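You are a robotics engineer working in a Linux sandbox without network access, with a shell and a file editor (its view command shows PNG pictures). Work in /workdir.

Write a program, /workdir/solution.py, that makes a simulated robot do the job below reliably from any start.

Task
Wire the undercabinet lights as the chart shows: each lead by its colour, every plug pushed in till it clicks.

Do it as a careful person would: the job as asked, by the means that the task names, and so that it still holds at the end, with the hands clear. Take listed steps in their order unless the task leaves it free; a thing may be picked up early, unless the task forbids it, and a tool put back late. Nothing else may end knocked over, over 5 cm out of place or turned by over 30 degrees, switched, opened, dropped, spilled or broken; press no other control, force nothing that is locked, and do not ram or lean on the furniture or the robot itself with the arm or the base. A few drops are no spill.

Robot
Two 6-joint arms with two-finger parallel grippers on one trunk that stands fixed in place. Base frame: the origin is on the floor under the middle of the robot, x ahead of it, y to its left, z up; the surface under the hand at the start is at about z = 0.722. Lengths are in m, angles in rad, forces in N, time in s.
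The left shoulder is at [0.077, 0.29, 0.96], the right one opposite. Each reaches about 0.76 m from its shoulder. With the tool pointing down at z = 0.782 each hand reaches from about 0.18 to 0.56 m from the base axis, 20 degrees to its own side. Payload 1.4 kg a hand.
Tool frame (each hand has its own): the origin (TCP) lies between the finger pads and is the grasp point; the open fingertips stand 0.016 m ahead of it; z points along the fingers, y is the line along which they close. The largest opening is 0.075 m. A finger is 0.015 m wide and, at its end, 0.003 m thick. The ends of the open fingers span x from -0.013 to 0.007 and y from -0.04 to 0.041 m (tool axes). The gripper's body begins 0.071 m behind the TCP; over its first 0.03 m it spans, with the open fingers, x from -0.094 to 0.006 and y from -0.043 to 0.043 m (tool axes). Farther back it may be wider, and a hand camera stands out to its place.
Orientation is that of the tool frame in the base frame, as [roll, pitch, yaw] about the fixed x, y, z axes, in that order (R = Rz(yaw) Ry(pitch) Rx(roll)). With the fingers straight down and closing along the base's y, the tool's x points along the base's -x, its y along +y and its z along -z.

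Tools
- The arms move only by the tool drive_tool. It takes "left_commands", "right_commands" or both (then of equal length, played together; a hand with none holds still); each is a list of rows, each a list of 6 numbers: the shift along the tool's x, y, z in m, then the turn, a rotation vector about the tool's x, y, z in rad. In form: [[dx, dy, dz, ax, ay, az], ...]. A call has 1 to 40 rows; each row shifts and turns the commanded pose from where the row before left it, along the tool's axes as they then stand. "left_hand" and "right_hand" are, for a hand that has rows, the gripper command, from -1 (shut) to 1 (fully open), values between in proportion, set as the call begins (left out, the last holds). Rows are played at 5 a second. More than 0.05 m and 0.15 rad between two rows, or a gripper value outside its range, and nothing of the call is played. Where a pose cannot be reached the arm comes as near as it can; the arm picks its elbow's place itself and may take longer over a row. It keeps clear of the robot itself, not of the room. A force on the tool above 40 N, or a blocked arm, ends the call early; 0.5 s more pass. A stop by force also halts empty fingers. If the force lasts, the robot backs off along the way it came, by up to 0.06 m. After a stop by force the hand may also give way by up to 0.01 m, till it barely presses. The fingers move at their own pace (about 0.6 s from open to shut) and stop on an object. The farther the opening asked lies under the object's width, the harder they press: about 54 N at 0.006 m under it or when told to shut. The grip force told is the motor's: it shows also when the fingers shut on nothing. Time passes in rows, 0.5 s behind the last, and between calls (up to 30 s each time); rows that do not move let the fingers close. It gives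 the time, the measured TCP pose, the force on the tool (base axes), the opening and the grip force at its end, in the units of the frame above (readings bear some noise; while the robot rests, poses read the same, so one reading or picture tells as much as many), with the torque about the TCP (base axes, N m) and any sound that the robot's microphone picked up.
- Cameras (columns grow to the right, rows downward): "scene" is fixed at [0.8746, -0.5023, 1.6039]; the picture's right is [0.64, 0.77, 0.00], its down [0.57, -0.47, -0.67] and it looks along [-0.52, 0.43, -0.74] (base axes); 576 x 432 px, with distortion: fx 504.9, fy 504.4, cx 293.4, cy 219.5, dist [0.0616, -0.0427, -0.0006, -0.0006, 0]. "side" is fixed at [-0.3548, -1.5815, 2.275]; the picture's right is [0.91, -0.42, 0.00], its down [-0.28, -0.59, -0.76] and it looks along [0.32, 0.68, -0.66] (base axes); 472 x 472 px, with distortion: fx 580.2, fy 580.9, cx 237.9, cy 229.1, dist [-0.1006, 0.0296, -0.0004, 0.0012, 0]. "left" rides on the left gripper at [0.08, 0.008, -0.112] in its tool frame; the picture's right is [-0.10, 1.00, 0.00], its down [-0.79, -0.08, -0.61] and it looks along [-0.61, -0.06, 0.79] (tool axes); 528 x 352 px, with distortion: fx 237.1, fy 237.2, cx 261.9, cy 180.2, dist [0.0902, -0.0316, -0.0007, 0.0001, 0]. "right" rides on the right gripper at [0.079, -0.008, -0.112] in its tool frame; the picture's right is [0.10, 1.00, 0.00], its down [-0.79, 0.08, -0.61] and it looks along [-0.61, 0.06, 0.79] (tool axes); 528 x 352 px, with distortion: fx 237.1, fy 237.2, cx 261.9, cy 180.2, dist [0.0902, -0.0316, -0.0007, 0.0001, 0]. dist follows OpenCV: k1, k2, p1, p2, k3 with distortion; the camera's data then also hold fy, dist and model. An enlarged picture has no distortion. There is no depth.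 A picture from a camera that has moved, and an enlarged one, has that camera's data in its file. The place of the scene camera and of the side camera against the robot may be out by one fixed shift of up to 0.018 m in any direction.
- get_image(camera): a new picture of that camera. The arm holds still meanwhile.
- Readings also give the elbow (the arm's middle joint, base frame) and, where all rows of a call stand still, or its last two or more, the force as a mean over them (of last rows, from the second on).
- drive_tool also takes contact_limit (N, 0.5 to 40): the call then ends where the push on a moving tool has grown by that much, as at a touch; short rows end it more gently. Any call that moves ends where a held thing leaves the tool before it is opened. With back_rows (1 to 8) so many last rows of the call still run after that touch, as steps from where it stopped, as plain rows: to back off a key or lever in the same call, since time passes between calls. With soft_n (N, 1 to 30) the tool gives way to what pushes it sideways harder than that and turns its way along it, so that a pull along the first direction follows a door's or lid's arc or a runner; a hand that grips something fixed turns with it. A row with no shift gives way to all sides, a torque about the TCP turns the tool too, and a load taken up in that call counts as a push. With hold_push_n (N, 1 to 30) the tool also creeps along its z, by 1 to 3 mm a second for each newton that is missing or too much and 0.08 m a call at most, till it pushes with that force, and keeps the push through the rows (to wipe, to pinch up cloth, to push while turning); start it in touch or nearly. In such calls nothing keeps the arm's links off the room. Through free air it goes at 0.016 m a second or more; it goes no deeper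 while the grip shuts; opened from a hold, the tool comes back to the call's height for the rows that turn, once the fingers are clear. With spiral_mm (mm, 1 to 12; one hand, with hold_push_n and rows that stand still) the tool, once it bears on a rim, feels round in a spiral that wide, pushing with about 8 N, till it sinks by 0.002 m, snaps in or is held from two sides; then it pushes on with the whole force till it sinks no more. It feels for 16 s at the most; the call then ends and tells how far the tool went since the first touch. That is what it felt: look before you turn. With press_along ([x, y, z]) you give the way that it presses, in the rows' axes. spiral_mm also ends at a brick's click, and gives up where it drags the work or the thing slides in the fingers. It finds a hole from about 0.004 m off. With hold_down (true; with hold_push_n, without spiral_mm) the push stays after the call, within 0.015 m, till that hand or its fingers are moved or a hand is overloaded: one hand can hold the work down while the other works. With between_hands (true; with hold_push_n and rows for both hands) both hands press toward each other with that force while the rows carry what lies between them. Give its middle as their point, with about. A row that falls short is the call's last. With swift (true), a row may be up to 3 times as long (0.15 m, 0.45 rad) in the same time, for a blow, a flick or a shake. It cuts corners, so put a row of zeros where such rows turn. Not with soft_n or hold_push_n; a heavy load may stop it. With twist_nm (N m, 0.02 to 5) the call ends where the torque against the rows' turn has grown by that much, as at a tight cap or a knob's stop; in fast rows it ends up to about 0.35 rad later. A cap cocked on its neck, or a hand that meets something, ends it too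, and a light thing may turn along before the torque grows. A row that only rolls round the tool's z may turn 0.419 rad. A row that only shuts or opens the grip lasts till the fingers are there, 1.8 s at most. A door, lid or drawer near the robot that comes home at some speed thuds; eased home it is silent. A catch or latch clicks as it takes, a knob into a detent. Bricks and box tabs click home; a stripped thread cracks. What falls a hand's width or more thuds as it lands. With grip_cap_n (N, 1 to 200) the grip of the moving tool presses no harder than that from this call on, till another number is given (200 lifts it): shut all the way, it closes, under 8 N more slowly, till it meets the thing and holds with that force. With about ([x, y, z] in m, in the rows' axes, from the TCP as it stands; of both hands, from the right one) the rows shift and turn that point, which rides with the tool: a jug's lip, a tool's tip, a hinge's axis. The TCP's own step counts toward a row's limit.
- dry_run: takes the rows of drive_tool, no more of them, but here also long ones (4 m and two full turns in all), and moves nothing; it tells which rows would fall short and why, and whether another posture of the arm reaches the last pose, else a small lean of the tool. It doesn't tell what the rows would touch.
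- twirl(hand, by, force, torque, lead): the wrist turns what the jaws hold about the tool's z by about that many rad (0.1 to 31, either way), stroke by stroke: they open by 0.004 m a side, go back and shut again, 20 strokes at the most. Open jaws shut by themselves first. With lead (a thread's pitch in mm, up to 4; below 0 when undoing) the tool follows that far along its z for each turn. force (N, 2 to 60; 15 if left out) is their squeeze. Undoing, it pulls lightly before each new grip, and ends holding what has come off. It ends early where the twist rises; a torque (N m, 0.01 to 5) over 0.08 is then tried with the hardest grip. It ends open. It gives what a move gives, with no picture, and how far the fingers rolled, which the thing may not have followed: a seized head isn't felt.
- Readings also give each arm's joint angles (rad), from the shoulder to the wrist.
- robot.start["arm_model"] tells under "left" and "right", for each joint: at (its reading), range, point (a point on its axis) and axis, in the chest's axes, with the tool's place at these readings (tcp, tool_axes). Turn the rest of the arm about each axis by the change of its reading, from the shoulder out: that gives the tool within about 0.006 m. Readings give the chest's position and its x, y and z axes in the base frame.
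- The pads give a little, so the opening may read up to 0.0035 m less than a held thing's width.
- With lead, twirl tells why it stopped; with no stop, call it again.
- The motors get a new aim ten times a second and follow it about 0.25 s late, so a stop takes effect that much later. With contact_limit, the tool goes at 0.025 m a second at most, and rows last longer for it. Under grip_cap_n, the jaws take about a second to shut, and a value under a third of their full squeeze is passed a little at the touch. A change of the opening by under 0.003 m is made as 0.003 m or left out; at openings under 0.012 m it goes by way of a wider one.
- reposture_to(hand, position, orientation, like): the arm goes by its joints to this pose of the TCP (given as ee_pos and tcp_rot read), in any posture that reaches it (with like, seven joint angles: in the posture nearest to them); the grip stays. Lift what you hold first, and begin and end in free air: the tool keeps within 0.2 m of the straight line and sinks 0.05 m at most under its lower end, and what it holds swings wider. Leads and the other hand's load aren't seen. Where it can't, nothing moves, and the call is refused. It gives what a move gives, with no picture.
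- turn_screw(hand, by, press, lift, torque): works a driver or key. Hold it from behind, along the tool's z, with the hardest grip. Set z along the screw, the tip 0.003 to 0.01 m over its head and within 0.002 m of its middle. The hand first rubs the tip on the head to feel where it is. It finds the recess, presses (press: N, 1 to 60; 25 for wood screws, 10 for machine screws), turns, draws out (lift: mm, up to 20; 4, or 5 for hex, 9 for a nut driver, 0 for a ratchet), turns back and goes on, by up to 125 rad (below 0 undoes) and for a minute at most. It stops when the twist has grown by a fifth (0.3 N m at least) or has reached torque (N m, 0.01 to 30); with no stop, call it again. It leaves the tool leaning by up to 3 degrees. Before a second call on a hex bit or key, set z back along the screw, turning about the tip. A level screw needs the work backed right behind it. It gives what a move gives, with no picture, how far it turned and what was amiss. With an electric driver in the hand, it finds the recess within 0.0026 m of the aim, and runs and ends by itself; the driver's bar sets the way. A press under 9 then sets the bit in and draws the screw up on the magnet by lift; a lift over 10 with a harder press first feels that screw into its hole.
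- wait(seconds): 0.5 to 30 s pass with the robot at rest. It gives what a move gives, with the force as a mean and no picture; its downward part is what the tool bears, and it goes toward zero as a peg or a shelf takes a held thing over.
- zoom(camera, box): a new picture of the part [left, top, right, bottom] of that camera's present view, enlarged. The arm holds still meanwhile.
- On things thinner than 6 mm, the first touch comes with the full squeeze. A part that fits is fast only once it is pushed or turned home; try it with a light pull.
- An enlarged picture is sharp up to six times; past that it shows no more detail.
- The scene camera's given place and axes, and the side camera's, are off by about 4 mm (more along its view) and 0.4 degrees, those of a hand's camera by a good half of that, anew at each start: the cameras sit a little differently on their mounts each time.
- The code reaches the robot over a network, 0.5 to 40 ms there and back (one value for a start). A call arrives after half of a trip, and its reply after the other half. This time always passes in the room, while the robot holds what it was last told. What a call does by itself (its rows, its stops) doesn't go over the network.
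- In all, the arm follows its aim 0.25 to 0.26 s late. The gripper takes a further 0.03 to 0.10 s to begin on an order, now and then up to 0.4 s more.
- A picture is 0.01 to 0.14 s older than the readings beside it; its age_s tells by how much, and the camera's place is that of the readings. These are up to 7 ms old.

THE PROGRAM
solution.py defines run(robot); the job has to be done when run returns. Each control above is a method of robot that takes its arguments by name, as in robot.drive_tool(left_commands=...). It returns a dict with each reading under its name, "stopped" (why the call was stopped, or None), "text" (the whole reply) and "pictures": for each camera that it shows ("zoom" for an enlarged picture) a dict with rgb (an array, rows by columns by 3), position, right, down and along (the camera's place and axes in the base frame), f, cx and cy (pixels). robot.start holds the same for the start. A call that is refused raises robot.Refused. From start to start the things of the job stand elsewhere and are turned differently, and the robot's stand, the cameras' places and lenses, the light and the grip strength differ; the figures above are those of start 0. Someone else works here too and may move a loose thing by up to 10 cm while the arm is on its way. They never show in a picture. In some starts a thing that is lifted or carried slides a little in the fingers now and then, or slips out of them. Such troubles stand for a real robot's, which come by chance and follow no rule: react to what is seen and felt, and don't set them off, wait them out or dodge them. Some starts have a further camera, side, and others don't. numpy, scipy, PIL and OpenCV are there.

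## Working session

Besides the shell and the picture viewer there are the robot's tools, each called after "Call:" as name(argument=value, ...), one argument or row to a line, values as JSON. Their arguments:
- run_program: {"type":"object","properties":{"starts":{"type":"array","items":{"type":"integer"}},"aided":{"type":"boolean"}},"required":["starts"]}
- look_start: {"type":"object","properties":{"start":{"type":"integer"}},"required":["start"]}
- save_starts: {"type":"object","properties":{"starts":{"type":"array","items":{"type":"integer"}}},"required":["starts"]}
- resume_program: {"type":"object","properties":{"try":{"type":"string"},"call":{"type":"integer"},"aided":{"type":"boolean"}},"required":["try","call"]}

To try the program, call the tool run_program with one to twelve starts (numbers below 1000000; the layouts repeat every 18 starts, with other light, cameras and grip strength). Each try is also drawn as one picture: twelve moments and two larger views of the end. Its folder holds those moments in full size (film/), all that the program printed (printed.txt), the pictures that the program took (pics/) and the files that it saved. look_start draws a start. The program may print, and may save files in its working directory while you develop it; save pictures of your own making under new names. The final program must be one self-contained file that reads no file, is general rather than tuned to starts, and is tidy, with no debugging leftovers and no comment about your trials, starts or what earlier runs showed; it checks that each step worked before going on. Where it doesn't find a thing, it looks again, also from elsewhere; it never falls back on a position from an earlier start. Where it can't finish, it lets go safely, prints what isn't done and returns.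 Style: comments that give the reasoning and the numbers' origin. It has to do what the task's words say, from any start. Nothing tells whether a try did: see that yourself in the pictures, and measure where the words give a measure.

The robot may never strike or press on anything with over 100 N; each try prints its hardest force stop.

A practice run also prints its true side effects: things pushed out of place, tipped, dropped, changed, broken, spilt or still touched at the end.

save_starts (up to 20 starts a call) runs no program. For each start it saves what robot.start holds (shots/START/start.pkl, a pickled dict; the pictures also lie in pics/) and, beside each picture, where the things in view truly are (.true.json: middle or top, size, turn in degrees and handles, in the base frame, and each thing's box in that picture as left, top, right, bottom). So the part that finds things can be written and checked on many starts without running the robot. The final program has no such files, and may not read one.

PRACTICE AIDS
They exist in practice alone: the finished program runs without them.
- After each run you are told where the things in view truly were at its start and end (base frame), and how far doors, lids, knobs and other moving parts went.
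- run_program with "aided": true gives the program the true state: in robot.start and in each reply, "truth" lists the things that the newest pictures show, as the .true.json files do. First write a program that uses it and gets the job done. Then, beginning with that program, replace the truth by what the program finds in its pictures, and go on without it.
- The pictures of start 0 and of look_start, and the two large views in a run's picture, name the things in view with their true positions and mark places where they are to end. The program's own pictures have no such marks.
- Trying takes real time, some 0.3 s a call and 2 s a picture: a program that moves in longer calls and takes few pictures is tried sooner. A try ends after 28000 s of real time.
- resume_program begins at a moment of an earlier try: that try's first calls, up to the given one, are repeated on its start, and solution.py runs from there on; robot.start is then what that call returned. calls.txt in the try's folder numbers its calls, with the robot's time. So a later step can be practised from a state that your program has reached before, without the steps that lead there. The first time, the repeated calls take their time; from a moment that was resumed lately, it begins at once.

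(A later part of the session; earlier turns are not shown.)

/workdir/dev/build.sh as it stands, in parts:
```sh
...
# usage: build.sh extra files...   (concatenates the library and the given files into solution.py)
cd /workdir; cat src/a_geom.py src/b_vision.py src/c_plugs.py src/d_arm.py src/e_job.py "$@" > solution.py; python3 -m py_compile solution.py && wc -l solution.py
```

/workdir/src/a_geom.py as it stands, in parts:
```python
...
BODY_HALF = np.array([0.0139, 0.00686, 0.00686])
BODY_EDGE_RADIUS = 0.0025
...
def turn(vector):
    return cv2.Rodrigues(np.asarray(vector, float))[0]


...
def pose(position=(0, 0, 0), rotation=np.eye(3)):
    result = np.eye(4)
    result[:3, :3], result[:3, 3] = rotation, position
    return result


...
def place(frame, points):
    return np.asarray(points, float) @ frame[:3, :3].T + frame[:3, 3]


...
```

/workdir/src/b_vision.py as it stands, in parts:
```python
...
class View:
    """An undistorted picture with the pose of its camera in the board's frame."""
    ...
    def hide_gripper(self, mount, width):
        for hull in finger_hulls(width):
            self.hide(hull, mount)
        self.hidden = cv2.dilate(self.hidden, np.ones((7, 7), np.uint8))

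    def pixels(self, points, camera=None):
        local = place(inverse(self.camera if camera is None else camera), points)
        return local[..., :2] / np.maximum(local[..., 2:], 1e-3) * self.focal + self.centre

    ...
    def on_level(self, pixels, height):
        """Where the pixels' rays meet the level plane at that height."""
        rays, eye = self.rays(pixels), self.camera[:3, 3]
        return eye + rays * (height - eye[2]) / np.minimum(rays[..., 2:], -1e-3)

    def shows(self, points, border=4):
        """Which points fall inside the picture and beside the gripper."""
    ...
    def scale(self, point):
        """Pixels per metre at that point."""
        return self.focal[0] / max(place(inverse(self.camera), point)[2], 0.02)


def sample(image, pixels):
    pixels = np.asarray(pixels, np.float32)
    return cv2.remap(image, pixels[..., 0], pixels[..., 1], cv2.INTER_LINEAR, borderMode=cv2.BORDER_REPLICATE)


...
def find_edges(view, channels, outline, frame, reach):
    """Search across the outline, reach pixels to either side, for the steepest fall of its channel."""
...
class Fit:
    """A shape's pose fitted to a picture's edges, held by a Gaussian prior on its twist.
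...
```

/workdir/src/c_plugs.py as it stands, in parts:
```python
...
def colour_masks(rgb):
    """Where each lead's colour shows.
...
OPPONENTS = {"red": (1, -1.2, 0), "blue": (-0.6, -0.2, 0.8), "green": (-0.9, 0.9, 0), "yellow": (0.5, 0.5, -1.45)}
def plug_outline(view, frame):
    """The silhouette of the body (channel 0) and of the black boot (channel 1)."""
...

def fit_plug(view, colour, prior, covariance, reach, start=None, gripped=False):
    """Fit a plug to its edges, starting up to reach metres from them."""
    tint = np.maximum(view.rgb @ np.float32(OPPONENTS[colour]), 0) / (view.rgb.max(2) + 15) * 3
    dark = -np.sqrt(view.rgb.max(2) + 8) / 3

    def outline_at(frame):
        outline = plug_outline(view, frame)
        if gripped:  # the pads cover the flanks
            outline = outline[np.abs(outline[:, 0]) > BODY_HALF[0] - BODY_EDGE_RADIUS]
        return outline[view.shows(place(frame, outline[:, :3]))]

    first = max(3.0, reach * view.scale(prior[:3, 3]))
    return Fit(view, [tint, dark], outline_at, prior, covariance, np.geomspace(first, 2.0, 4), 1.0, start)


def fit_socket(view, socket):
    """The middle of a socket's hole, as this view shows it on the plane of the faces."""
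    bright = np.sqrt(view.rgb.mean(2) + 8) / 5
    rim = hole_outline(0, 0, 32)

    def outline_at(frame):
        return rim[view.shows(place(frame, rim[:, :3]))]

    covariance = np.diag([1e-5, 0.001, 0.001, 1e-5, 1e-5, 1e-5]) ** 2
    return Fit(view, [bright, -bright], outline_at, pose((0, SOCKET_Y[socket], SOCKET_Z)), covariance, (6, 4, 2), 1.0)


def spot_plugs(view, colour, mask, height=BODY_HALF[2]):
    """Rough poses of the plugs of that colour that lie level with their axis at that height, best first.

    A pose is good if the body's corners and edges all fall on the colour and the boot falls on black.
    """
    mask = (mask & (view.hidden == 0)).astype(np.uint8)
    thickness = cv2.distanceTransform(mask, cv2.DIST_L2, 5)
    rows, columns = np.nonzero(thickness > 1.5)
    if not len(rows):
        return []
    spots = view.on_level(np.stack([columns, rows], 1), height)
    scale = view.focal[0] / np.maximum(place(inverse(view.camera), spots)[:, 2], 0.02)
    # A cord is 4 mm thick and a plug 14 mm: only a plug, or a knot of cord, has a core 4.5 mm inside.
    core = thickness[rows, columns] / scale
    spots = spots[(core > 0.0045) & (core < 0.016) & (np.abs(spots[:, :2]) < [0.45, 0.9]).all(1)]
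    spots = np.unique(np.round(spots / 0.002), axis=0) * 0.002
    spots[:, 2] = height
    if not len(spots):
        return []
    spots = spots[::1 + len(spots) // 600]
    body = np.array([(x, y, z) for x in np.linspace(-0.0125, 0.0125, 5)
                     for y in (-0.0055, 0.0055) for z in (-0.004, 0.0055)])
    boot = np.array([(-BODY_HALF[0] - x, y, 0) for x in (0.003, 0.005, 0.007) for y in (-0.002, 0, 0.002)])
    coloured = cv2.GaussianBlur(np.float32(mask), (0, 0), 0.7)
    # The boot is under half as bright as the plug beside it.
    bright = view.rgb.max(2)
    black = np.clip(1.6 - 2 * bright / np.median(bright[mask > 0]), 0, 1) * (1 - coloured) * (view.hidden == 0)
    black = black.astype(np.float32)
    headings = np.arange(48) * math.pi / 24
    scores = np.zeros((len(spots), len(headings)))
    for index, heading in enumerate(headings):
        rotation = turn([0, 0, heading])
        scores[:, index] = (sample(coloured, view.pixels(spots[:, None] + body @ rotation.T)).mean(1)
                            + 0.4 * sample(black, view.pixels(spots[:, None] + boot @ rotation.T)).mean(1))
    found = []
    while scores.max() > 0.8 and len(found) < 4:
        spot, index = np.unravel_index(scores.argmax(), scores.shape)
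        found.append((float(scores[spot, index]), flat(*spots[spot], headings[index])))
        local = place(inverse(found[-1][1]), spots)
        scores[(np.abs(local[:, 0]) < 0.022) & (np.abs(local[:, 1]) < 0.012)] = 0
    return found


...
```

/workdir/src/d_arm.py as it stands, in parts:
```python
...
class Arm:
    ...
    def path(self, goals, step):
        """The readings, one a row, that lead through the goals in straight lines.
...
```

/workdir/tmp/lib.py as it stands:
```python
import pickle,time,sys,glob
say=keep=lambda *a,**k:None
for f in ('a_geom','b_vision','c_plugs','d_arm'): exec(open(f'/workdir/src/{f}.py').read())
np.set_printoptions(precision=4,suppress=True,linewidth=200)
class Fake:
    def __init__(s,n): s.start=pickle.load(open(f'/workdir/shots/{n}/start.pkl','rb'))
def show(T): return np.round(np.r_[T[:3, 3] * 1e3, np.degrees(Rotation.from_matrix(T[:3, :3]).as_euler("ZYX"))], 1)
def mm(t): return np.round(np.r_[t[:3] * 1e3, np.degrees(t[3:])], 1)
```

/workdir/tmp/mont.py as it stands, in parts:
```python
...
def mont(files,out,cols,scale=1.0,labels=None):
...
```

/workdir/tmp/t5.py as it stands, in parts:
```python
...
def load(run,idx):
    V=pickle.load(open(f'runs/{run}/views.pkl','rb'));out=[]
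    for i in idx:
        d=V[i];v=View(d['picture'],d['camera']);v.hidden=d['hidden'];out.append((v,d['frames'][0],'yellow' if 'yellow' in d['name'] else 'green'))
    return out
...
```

View /workdir/tmp/m1.png

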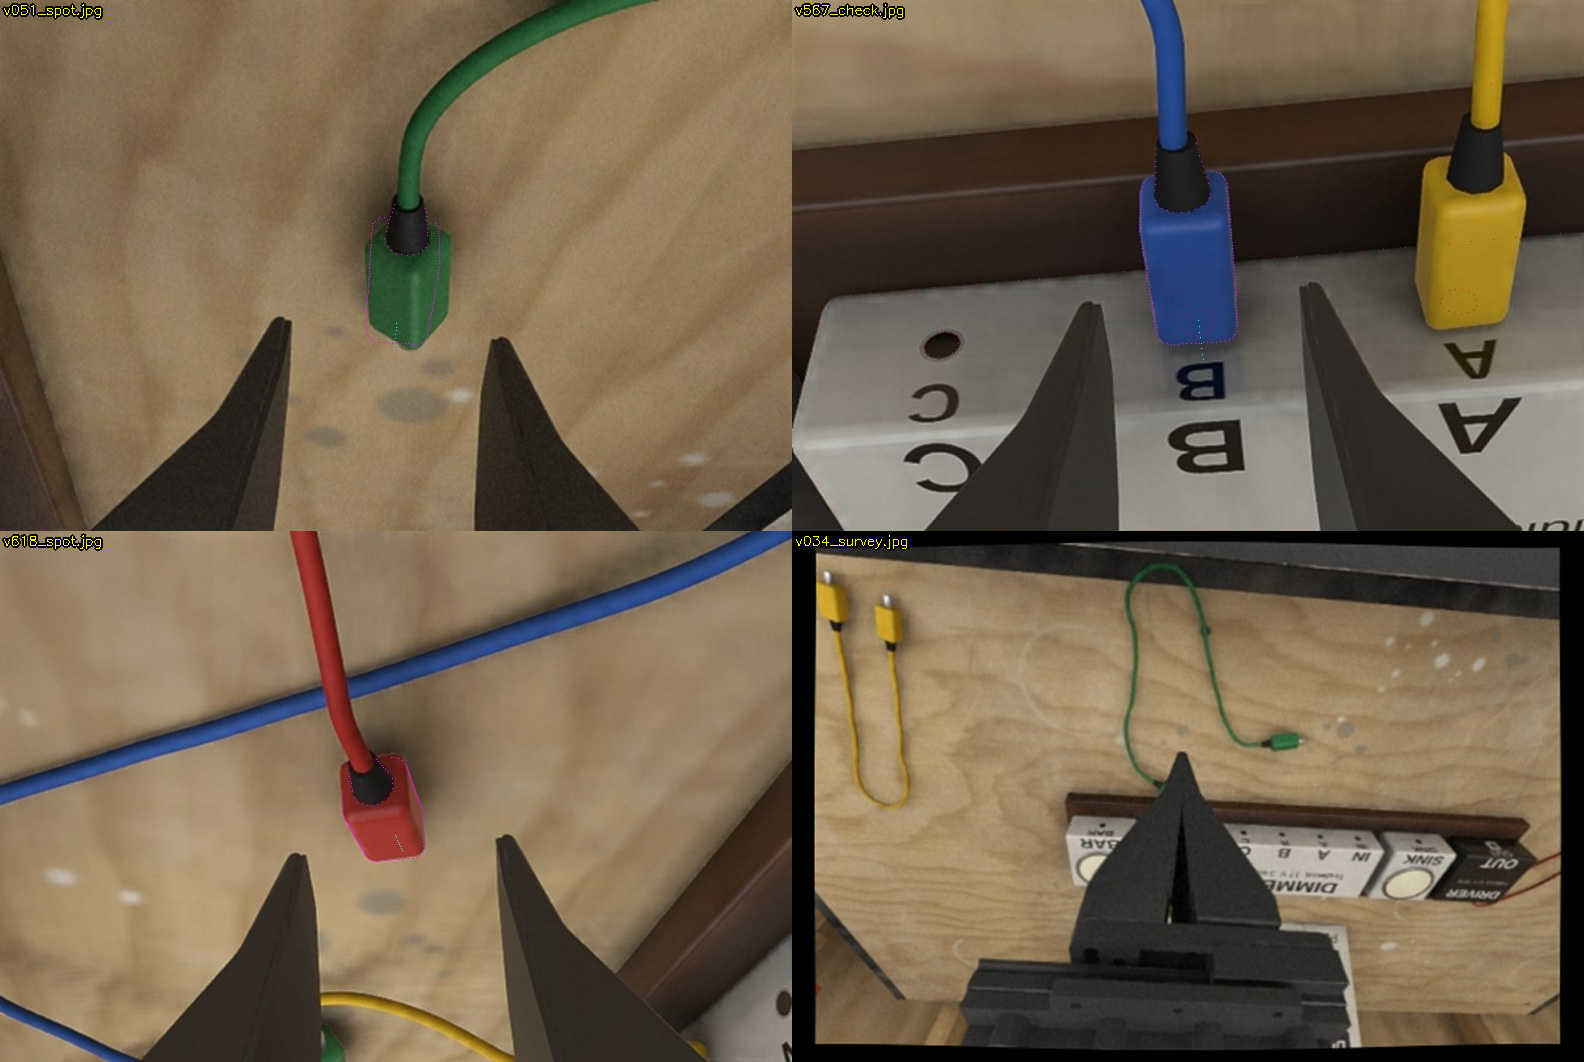

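```bash
cd /workdir && python3 - <<'E'
p='src/c_plugs.py';s=open(p).read()
a=s.index('def fit_plug');b=s.index('def fit_socket')
s=s[:a]+'''def fit_plug(view, colour, guesses, spreads, gripped=False):
    """Fit a plug to its edges from each guess in turn, and give the best fit.

    spreads is the doubt of a guess along and about the plug's own axes.
    """
    tint = np.maximum(view.rgb @ np.float32(OPPONENTS[colour]), 0) / (view.rgb.max(2) + 15) * 3
    dark = -np.sqrt(view.rgb.max(2) + 8) / 3

    def outline_at(frame):
        outline = plug_outline(view, frame)
        if gripped:  # the pads cover the flanks
            outline = outline[np.abs(outline[:, 0]) > BODY_HALF[0] - BODY_EDGE_RADIUS]
        return outline[view.shows(place(frame, outline[:, :3]))]

    axes = np.kron(np.eye(2), guesses[0][:3, :3])
    covariance = axes @ np.diag(np.square(spreads)) @ axes.T
    reaches = np.geomspace(max(3.0, 0.003 * view.scale(guesses[0][:3, 3])), 2.0, 5)
    fits = []
    for guess in guesses:
        fits.append(Fit(view, [tint, dark], outline_at, guess, covariance, reaches, 1.0))
        if fits[-1].share > 0.85:
            break
    return max(fits, key=lambda fit: fit.share * (fit.count >= 30))


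def rolled(frame, angle):
    return frame @ pose(rotation=turn([angle, 0, 0]))


def upright(plug, across):
    """The plug's frame, rolled till its y is nearest to across. Its pin is round, so its roll is free."""
    return rolled(plug, math.atan2(across @ plug[:3, 2], across @ plug[:3, 1]))


def fit_lying_plug(view, colour, rough):
    """Fit a plug on the table. Its springy cord may hold it tilted or on an edge, and so a little higher."""
    guesses = []
    for tilt, roll in itertools.product((0, 0.25, -0.25), (0, 0.4, -0.4, 0.78)):
        rotation = rough[:3, :3] @ turn([0, tilt, 0]) @ turn([roll, 0, 0])
        height = np.abs(rotation[2]) @ (BODY_HALF - BODY_EDGE_RADIUS) + BODY_EDGE_RADIUS + rough[2, 3] - BODY_HALF[2]
        guesses.append(pose(view.on_level(view.pixels(rough[:3, 3]), height), rotation))
    return fit_plug(view, colour, guesses, (0.005, 0.005, 0.0012, 0.2, 0.1, 0.2))


'''+s[b:]
s=s.replace('''    spots = spots[(core > 0.0045) & (core < 0.016) & (np.abs(spots[:, :2]) < [0.45, 0.9]).all(1)]
''','''    spots = spots[(core > 0.0045) & (core < 0.016) & on_table(spots)]
''')
s=s.replace('''    coloured = cv2.GaussianBlur''','''    cord = np.array([(-0.024 - 0.008 * math.cos(a), 0.008 * math.sin(a), z) for a in (-0.5, -0.25, 0, 0.25, 0.5) for z in (-0.002, 0.002)])
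    coloured = cv2.GaussianBlur''')
s=s.replace('''        rotation = turn([0, 0, heading])
        scores[:, index] = (sample(coloured, view.pixels(spots[:, None] + body @ rotation.T)).mean(1)
                            + 0.4 * sample(black, view.pixels(spots[:, None] + boot @ rotation.T)).mean(1))
''','''        on_body, on_boot, on_cord = (sample(image, view.pixels(spots[:, None] + points @ turn([0, 0, heading]).T))
                                     for image, points in ((coloured, body), (black, boot), (coloured, cord)))
        scores[:, index] = on_body.mean(1) + 0.3 * on_boot.mean(1) + 0.15 * on_cord.max(1)
''')
s=s.replace("all fall on the colour and the boot falls on black.","all fall on the colour, the boot falls on black and\n    the colour goes on behind the boot.")
s=s.replace('''def spot_plugs(view''','''def on_table(points):
    """Which points are on the table or just over its edge, leaving out the chart behind the board."""
    x, y = points[..., 0], np.abs(points[..., 1])
    return (x > -0.32) & (y < 0.76) & (x < np.where(y < 0.4, 0.14, 0.32))


def spot_plugs(view''')
open(p,'w').write(s)
E
cat >> tmp/lib.py <<'E'
def loadv(f):
    d=pickle.load(open(f,'rb'));p=d['picture'];p['rgb']=cv2.imdecode(np.frombuffer(p['png'],np.uint8),1)
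    v=View(p,d['camera']);v.mount=d['mount'];v.width=d['width'];v.frames=d['frames'];v.picture=p;return v
def over(v,f,c,k=3,half=(75,95)):
    tint = np.maximum(v.rgb @ np.float32(OPPONENTS[c]), 0) / (v.rgb.max(2) + 15) * 3
    dark = -np.sqrt(v.rgb.max(2) + 8) / 3
    o=plug_outline(v,f);found,e,ac=find_edges(v,[tint,dark],o,f,2.5);px=v.pixels(place(f,o[:,:3]))
    c0=v.pixels(f[:3,3]).astype(int);x0,y0=max(0,c0[0]-half[0]),max(0,c0[1]-half[1])
    im=cv2.resize(v.rgb[y0:y0+2*half[1],x0:x0+2*half[0],::-1].clip(0,255)*1.2,None,fx=k,fy=k,interpolation=cv2.INTER_CUBIC).clip(0,255).astype(np.uint8).copy()
    for p,q,fo in zip(px,e,found):
        cv2.circle(im,tuple(((p-[x0,y0]+.5)*k-.5).round().astype(int).tolist()),1,(255,0,255),-1)
        if fo: cv2.circle(im,tuple(((q-[x0,y0]+.5)*k-.5).round().astype(int).tolist()),1,(255,255,0),-1)
    return im
sys.path.insert(0,'/workdir/tmp');from mont import mont
E
cat > tmp/t13.py <<'E'
exec(open('tmp/lib.py').read())
ims=[];lab=[]
def col(n): return 'green' if n<80 else 'yellow' if n<492 else 'blue' if n<593 else 'red'
for f in sorted(glob.glob('runs/015_start0/v*_spot.pkl')):
    n=int(f.split('/')[-1][1:4]);c=col(n);v=loadv(f);v.hide_gripper(v.mount,v.width)
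    sp=spot_plugs(v,c,colour_masks(v.rgb)[c]);s,r=min(sp,key=lambda e:np.linalg.norm(e[1][:3,3]-v.frames[0][:3,3]))
    t=time.time();fit=fit_lying_plug(v,c,r);print(n,c,round(s,2),show(fit.frame),fit.count,round(fit.share,2),round(time.time()-t,2))
    if n in (51,105,144,421,532,618,656,21): ims.append(over(v,fit.frame,c,4,(50,60)));lab.append(str(n))
mont(ims,'tmp/m1.png',4,1,lab)
for f in sorted(glob.glob('runs/015_start0/v*_survey.pkl')):
    n=int(f.split('/')[-1][1:4]);c=col(n)
    if n<50 or 565<n<620:
        v=loadv(f);v.hide_gripper(v.mount,v.width);print(n,[(round(s,2),show(p)[[0,1,3]].tolist()) for s,p in spot_plugs(v,c,colour_masks(v.rgb)[c])])
E
python3 tmp/t13.py
```

```text
21 green 1.35 [-153.6 -298.6    5.9 -158.4   12.6   85.5] 115 0.76 0.13
51 green 1.3 [-108.5  -37.1    9.5  101.6   -0.3   35. ] 121 0.86 0.03
87 yellow 1.32 [-206.7 -449.2    7.1  161.1    1.2    1. ] 125 0.87 0.02
105 yellow 1.4 [-111.2 -280.2    7.6  107.2   -1.     7.4] 115 0.77 0.13
144 yellow 1.42 [ -71.3 -294.1    6.7  -54.8   -0.5    0.9] 120 0.8 0.13
235 yellow 1.41 [ -59.4 -234.6    7.7  -51.3   -0.2   -0.7] 119 0.79 0.13
326 yellow 1.42 [ -58.  -234.2    7.1  -50.8   -0.3   -0.7] 116 0.77 0.13
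421 yellow 1.39 [ -51.4 -225.6    7.5  -46.3    0.3    0.9] 101 0.67 0.13
511 blue 1.4 [-191.8  376.7    8.  -160.2    1.7   -0. ] 141 0.93 0.02
532 blue 1.37 [-106.6   66.3    8.8 -111.4  -11.6   -0.9] 132 0.9 0.03
601 red 1.35 [-19.2 483.1   6.8 143.4  -1.1  -0.1] 135 0.96 0.03
618 red 1.12 [-109.2   98.3   10.2  -69.9   14.6    1.3] 122 0.85 0.1
656 red 1.42 [-42.4 223.    6.6   8.2  -1.7  -2.2] 128 0.85 0.02
746 red 1.34 [-50.4 247.    6.7  17.6  -1.5  -4.7] 125 0.83 0.13
843 red 1.44 [-52.  248.2   6.8  20.   -1.1   1.5] 136 0.9 0.03
17 [(1.05, [-156.0, -300.0, -157.5]), (0.99, [-170.0, -260.0, -157.5])]
19 [(1.0, [-154.0, -298.0, -157.5]), (0.95, [-170.0, -260.0, -157.5])]
34 [(0.82, [-106.0, -40.0, 97.5])]
36 [(0.94, [-30.0, -156.0, 52.5])]
38 [(1.14, [-32.0, -156.0, 60.0])]
43 []
45 [(0.89, [-32.0, -156.0, 60.0])]
47 [(1.13, [-32.0, -156.0, 60.0])]
49 [(1.2, [-106.0, -38.0, 97.5]), (1.09, [-32.0, -156.0, 60.0])]
569 [(1.29, [8.0, -40.0, -7.5]), (0.97, [-38.0, 244.0, 52.5])]
571 [(0.96, [-38.0, 244.0, -150.0]), (0.84, [12.0, -58.0, -60.0])]
576 [(1.26, [8.0, -40.0, -7.5]), (1.0, [-34.0, 246.0, -142.5])]
578 [(1.02, [-38.0, 242.0, 52.5])]
583 [(1.21, [8.0, -40.0, 0.0]), (1.0, [-36.0, 246.0, -142.5])]
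585 [(1.02, [-38.0, 242.0, 52.5])]
590 [(1.25, [10.0, -40.0, 0.0]), (0.99, [-36.0, 246.0, -142.5])]
592 [(0.98, [-36.0, 244.0, -150.0])]
597 [(1.02, [-46.0, 448.0, 150.0]), (1.01, [-20.0, 484.0, 142.5])]
599 []
614 [(1.04, [-32.0, 232.0, -150.0]), (1.03, [-106.0, 100.0, -75.0])]
616 [(1.1, [-32.0, 230.0, -67.5])]
```

View /workdir/tmp/m1.png

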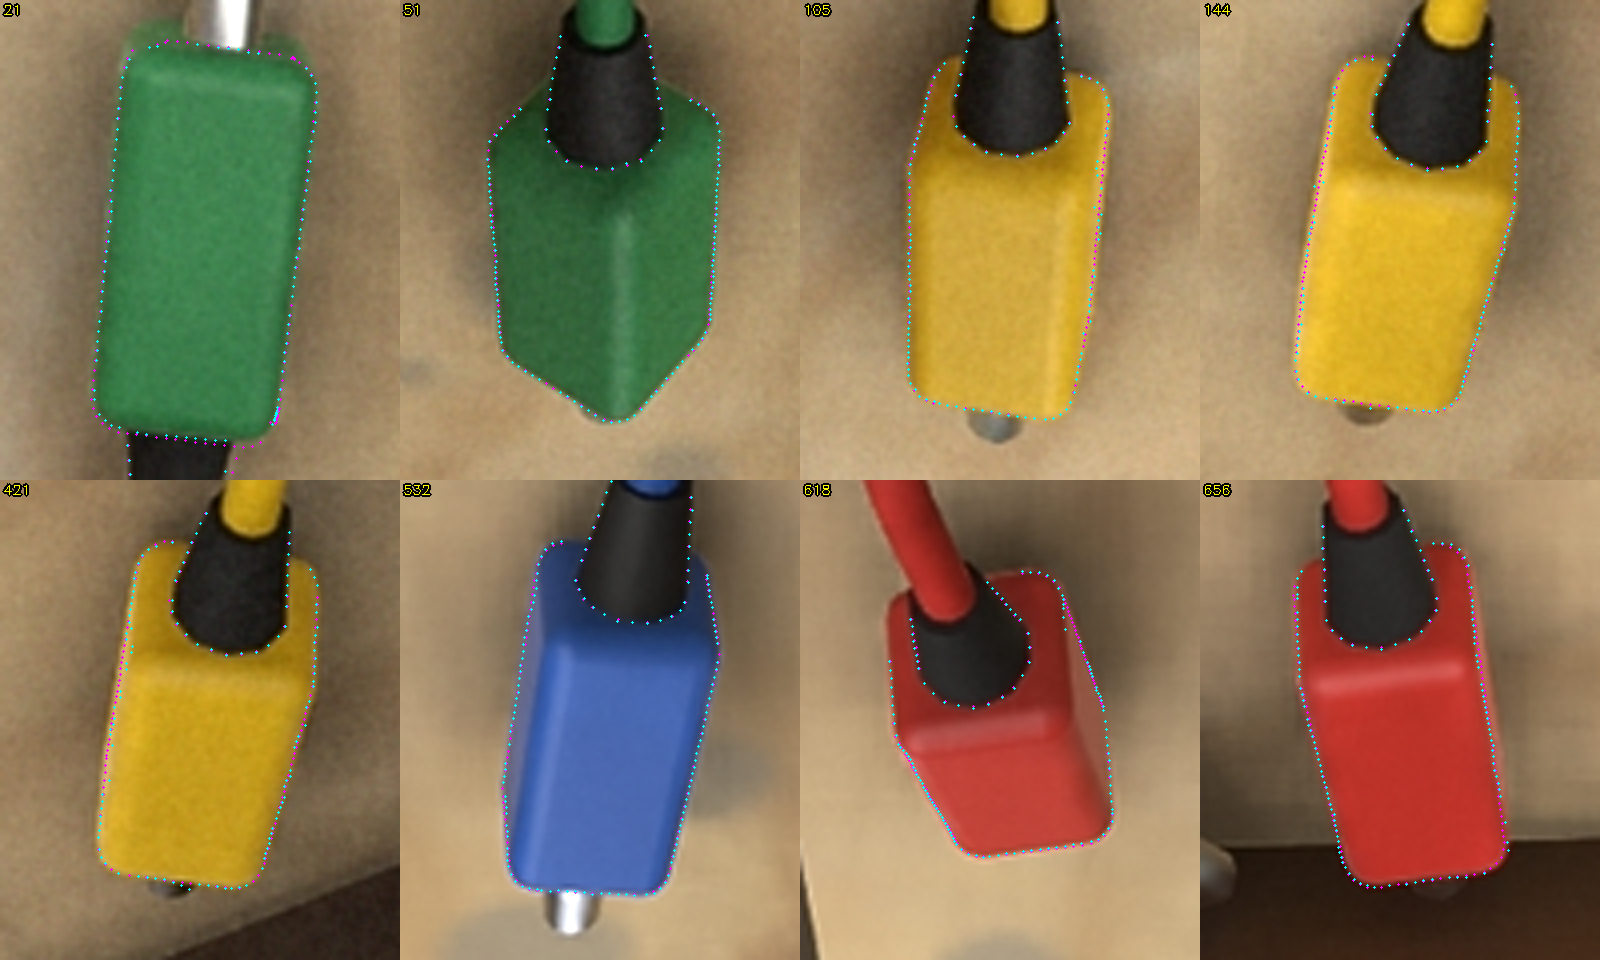

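```bash
cd /workdir && python3 - <<'E'
p='src/c_plugs.py';s=open(p).read()
s=s.replace('''    tint = np.maximum(view.rgb @ np.float32(OPPONENTS[colour]), 0) / (view.rgb.max(2) + 15) * 3
    dark = -np.sqrt(view.rgb.max(2) + 8) / 3
''','''    channels = plug_channels(view, colour)
''')
s=s.replace("Fit(view, [tint, dark], outline_at, guess","Fit(view, channels, outline_at, guess")
s=s.replace('''def fit_plug(view''','''def plug_channels(view, colour):
    """The plug's tint, levelled off so that a face with a pale sheen still counts as plug, and darkness."""
    tint = np.maximum(view.rgb @ np.float32(OPPONENTS[colour]), 0) / (view.rgb.max(2) + 15)
    return [np.tanh(tint / 0.2), -np.sqrt(view.rgb.max(2) + 8) / 3]


def fit_plug(view''')
s=s.replace('''    return max(fits, key=lambda fit: fit.share * (fit.count >= 30))''','''    # The first guess is the likeliest, so another has to be clearly better.
    return max(fits, key=lambda fit: fit.share * (fit.count >= 30) + 0.08 * (fit is fits[0]))''')
open(p,'w').write(s)
p='tmp/lib.py';s=open(p).read()
s=s.replace("find_edges(v,[tint,dark]","find_edges(v,plug_channels(v,c)")
open(p,'w').write(s)
E
python3 tmp/t13.py | head -15; cat > tmp/t14.py <<'E'
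exec(open('tmp/lib.py').read())
ims=[]
for n in (17,19,597,652):
    v=loadv(glob.glob('runs/015_start0/v%03d_survey.pkl'%n)[0]);v.hide_gripper(v.mount,v.width)
    m=colour_masks(v.rgb);im=(v.rgb[...,::-1]*0.5).astype(np.uint8)
    for c,k in (('red',(0,0,255)),('blue',(255,80,0)),('green',(0,255,0)),('yellow',(0,255,255))): im[m[c]]=k
    im[v.hidden>0]//=3
    ims.append(im)
mont(ims,'tmp/m1.png',2,1.5)
E
python3 tmp/t14.py
```

```text
21 green 1.35 [-154.3 -299.2    6.4 -158.     0.1    1. ] 136 0.96 0.02
51 green 1.3 [-108.5  -37.3    9.7  101.6   -0.1   35.2] 136 0.96 0.03
87 yellow 1.32 [-207.1 -449.2    9.4  161.1   -3.3    3.4] 98 0.69 0.11
105 yellow 1.4 [-110.8 -281.6    8.9  107.5   -0.7   10. ] 103 0.7 0.12
144 yellow 1.42 [ -71.9 -293.6    7.4  -55.3   -0.8   -2.4] 95 0.64 0.12
235 yellow 1.41 [ -59.3 -234.8    7.6  -51.5   -0.6   -4. ] 104 0.69 0.12
326 yellow 1.42 [ -58.4 -233.8    7.7  -51.    -0.8   -3.6] 99 0.66 0.11
421 yellow 1.39 [ -51.7 -225.4    7.7  -46.7    0.3   -3.9] 99 0.67 0.11
511 blue 1.4 [-191.8  376.7    8.1 -160.2    1.1   -0.6] 142 0.93 0.02
532 blue 1.37 [-106.6   66.5    8.9 -111.4  -11.5   -1.1] 140 0.95 0.02
601 red 1.35 [-19.4 483.2   7.4 143.4  -1.8  -0.7] 99 0.71 0.11
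618 red 1.12 [-109.2   98.2   10.2  -69.9   14.6    2.7] 116 0.82 0.11
656 red 1.42 [-45.  223.1   8.6   9.   -1.6   2.1] 108 0.72 0.11
746 red 1.34 [-51.  247.2   7.2  18.5  -1.7   2. ] 100 0.67 0.11
843 red 1.44 [-52.8 247.7   7.6  19.5  -1.1  -1.3] 105 0.7 0.11
```

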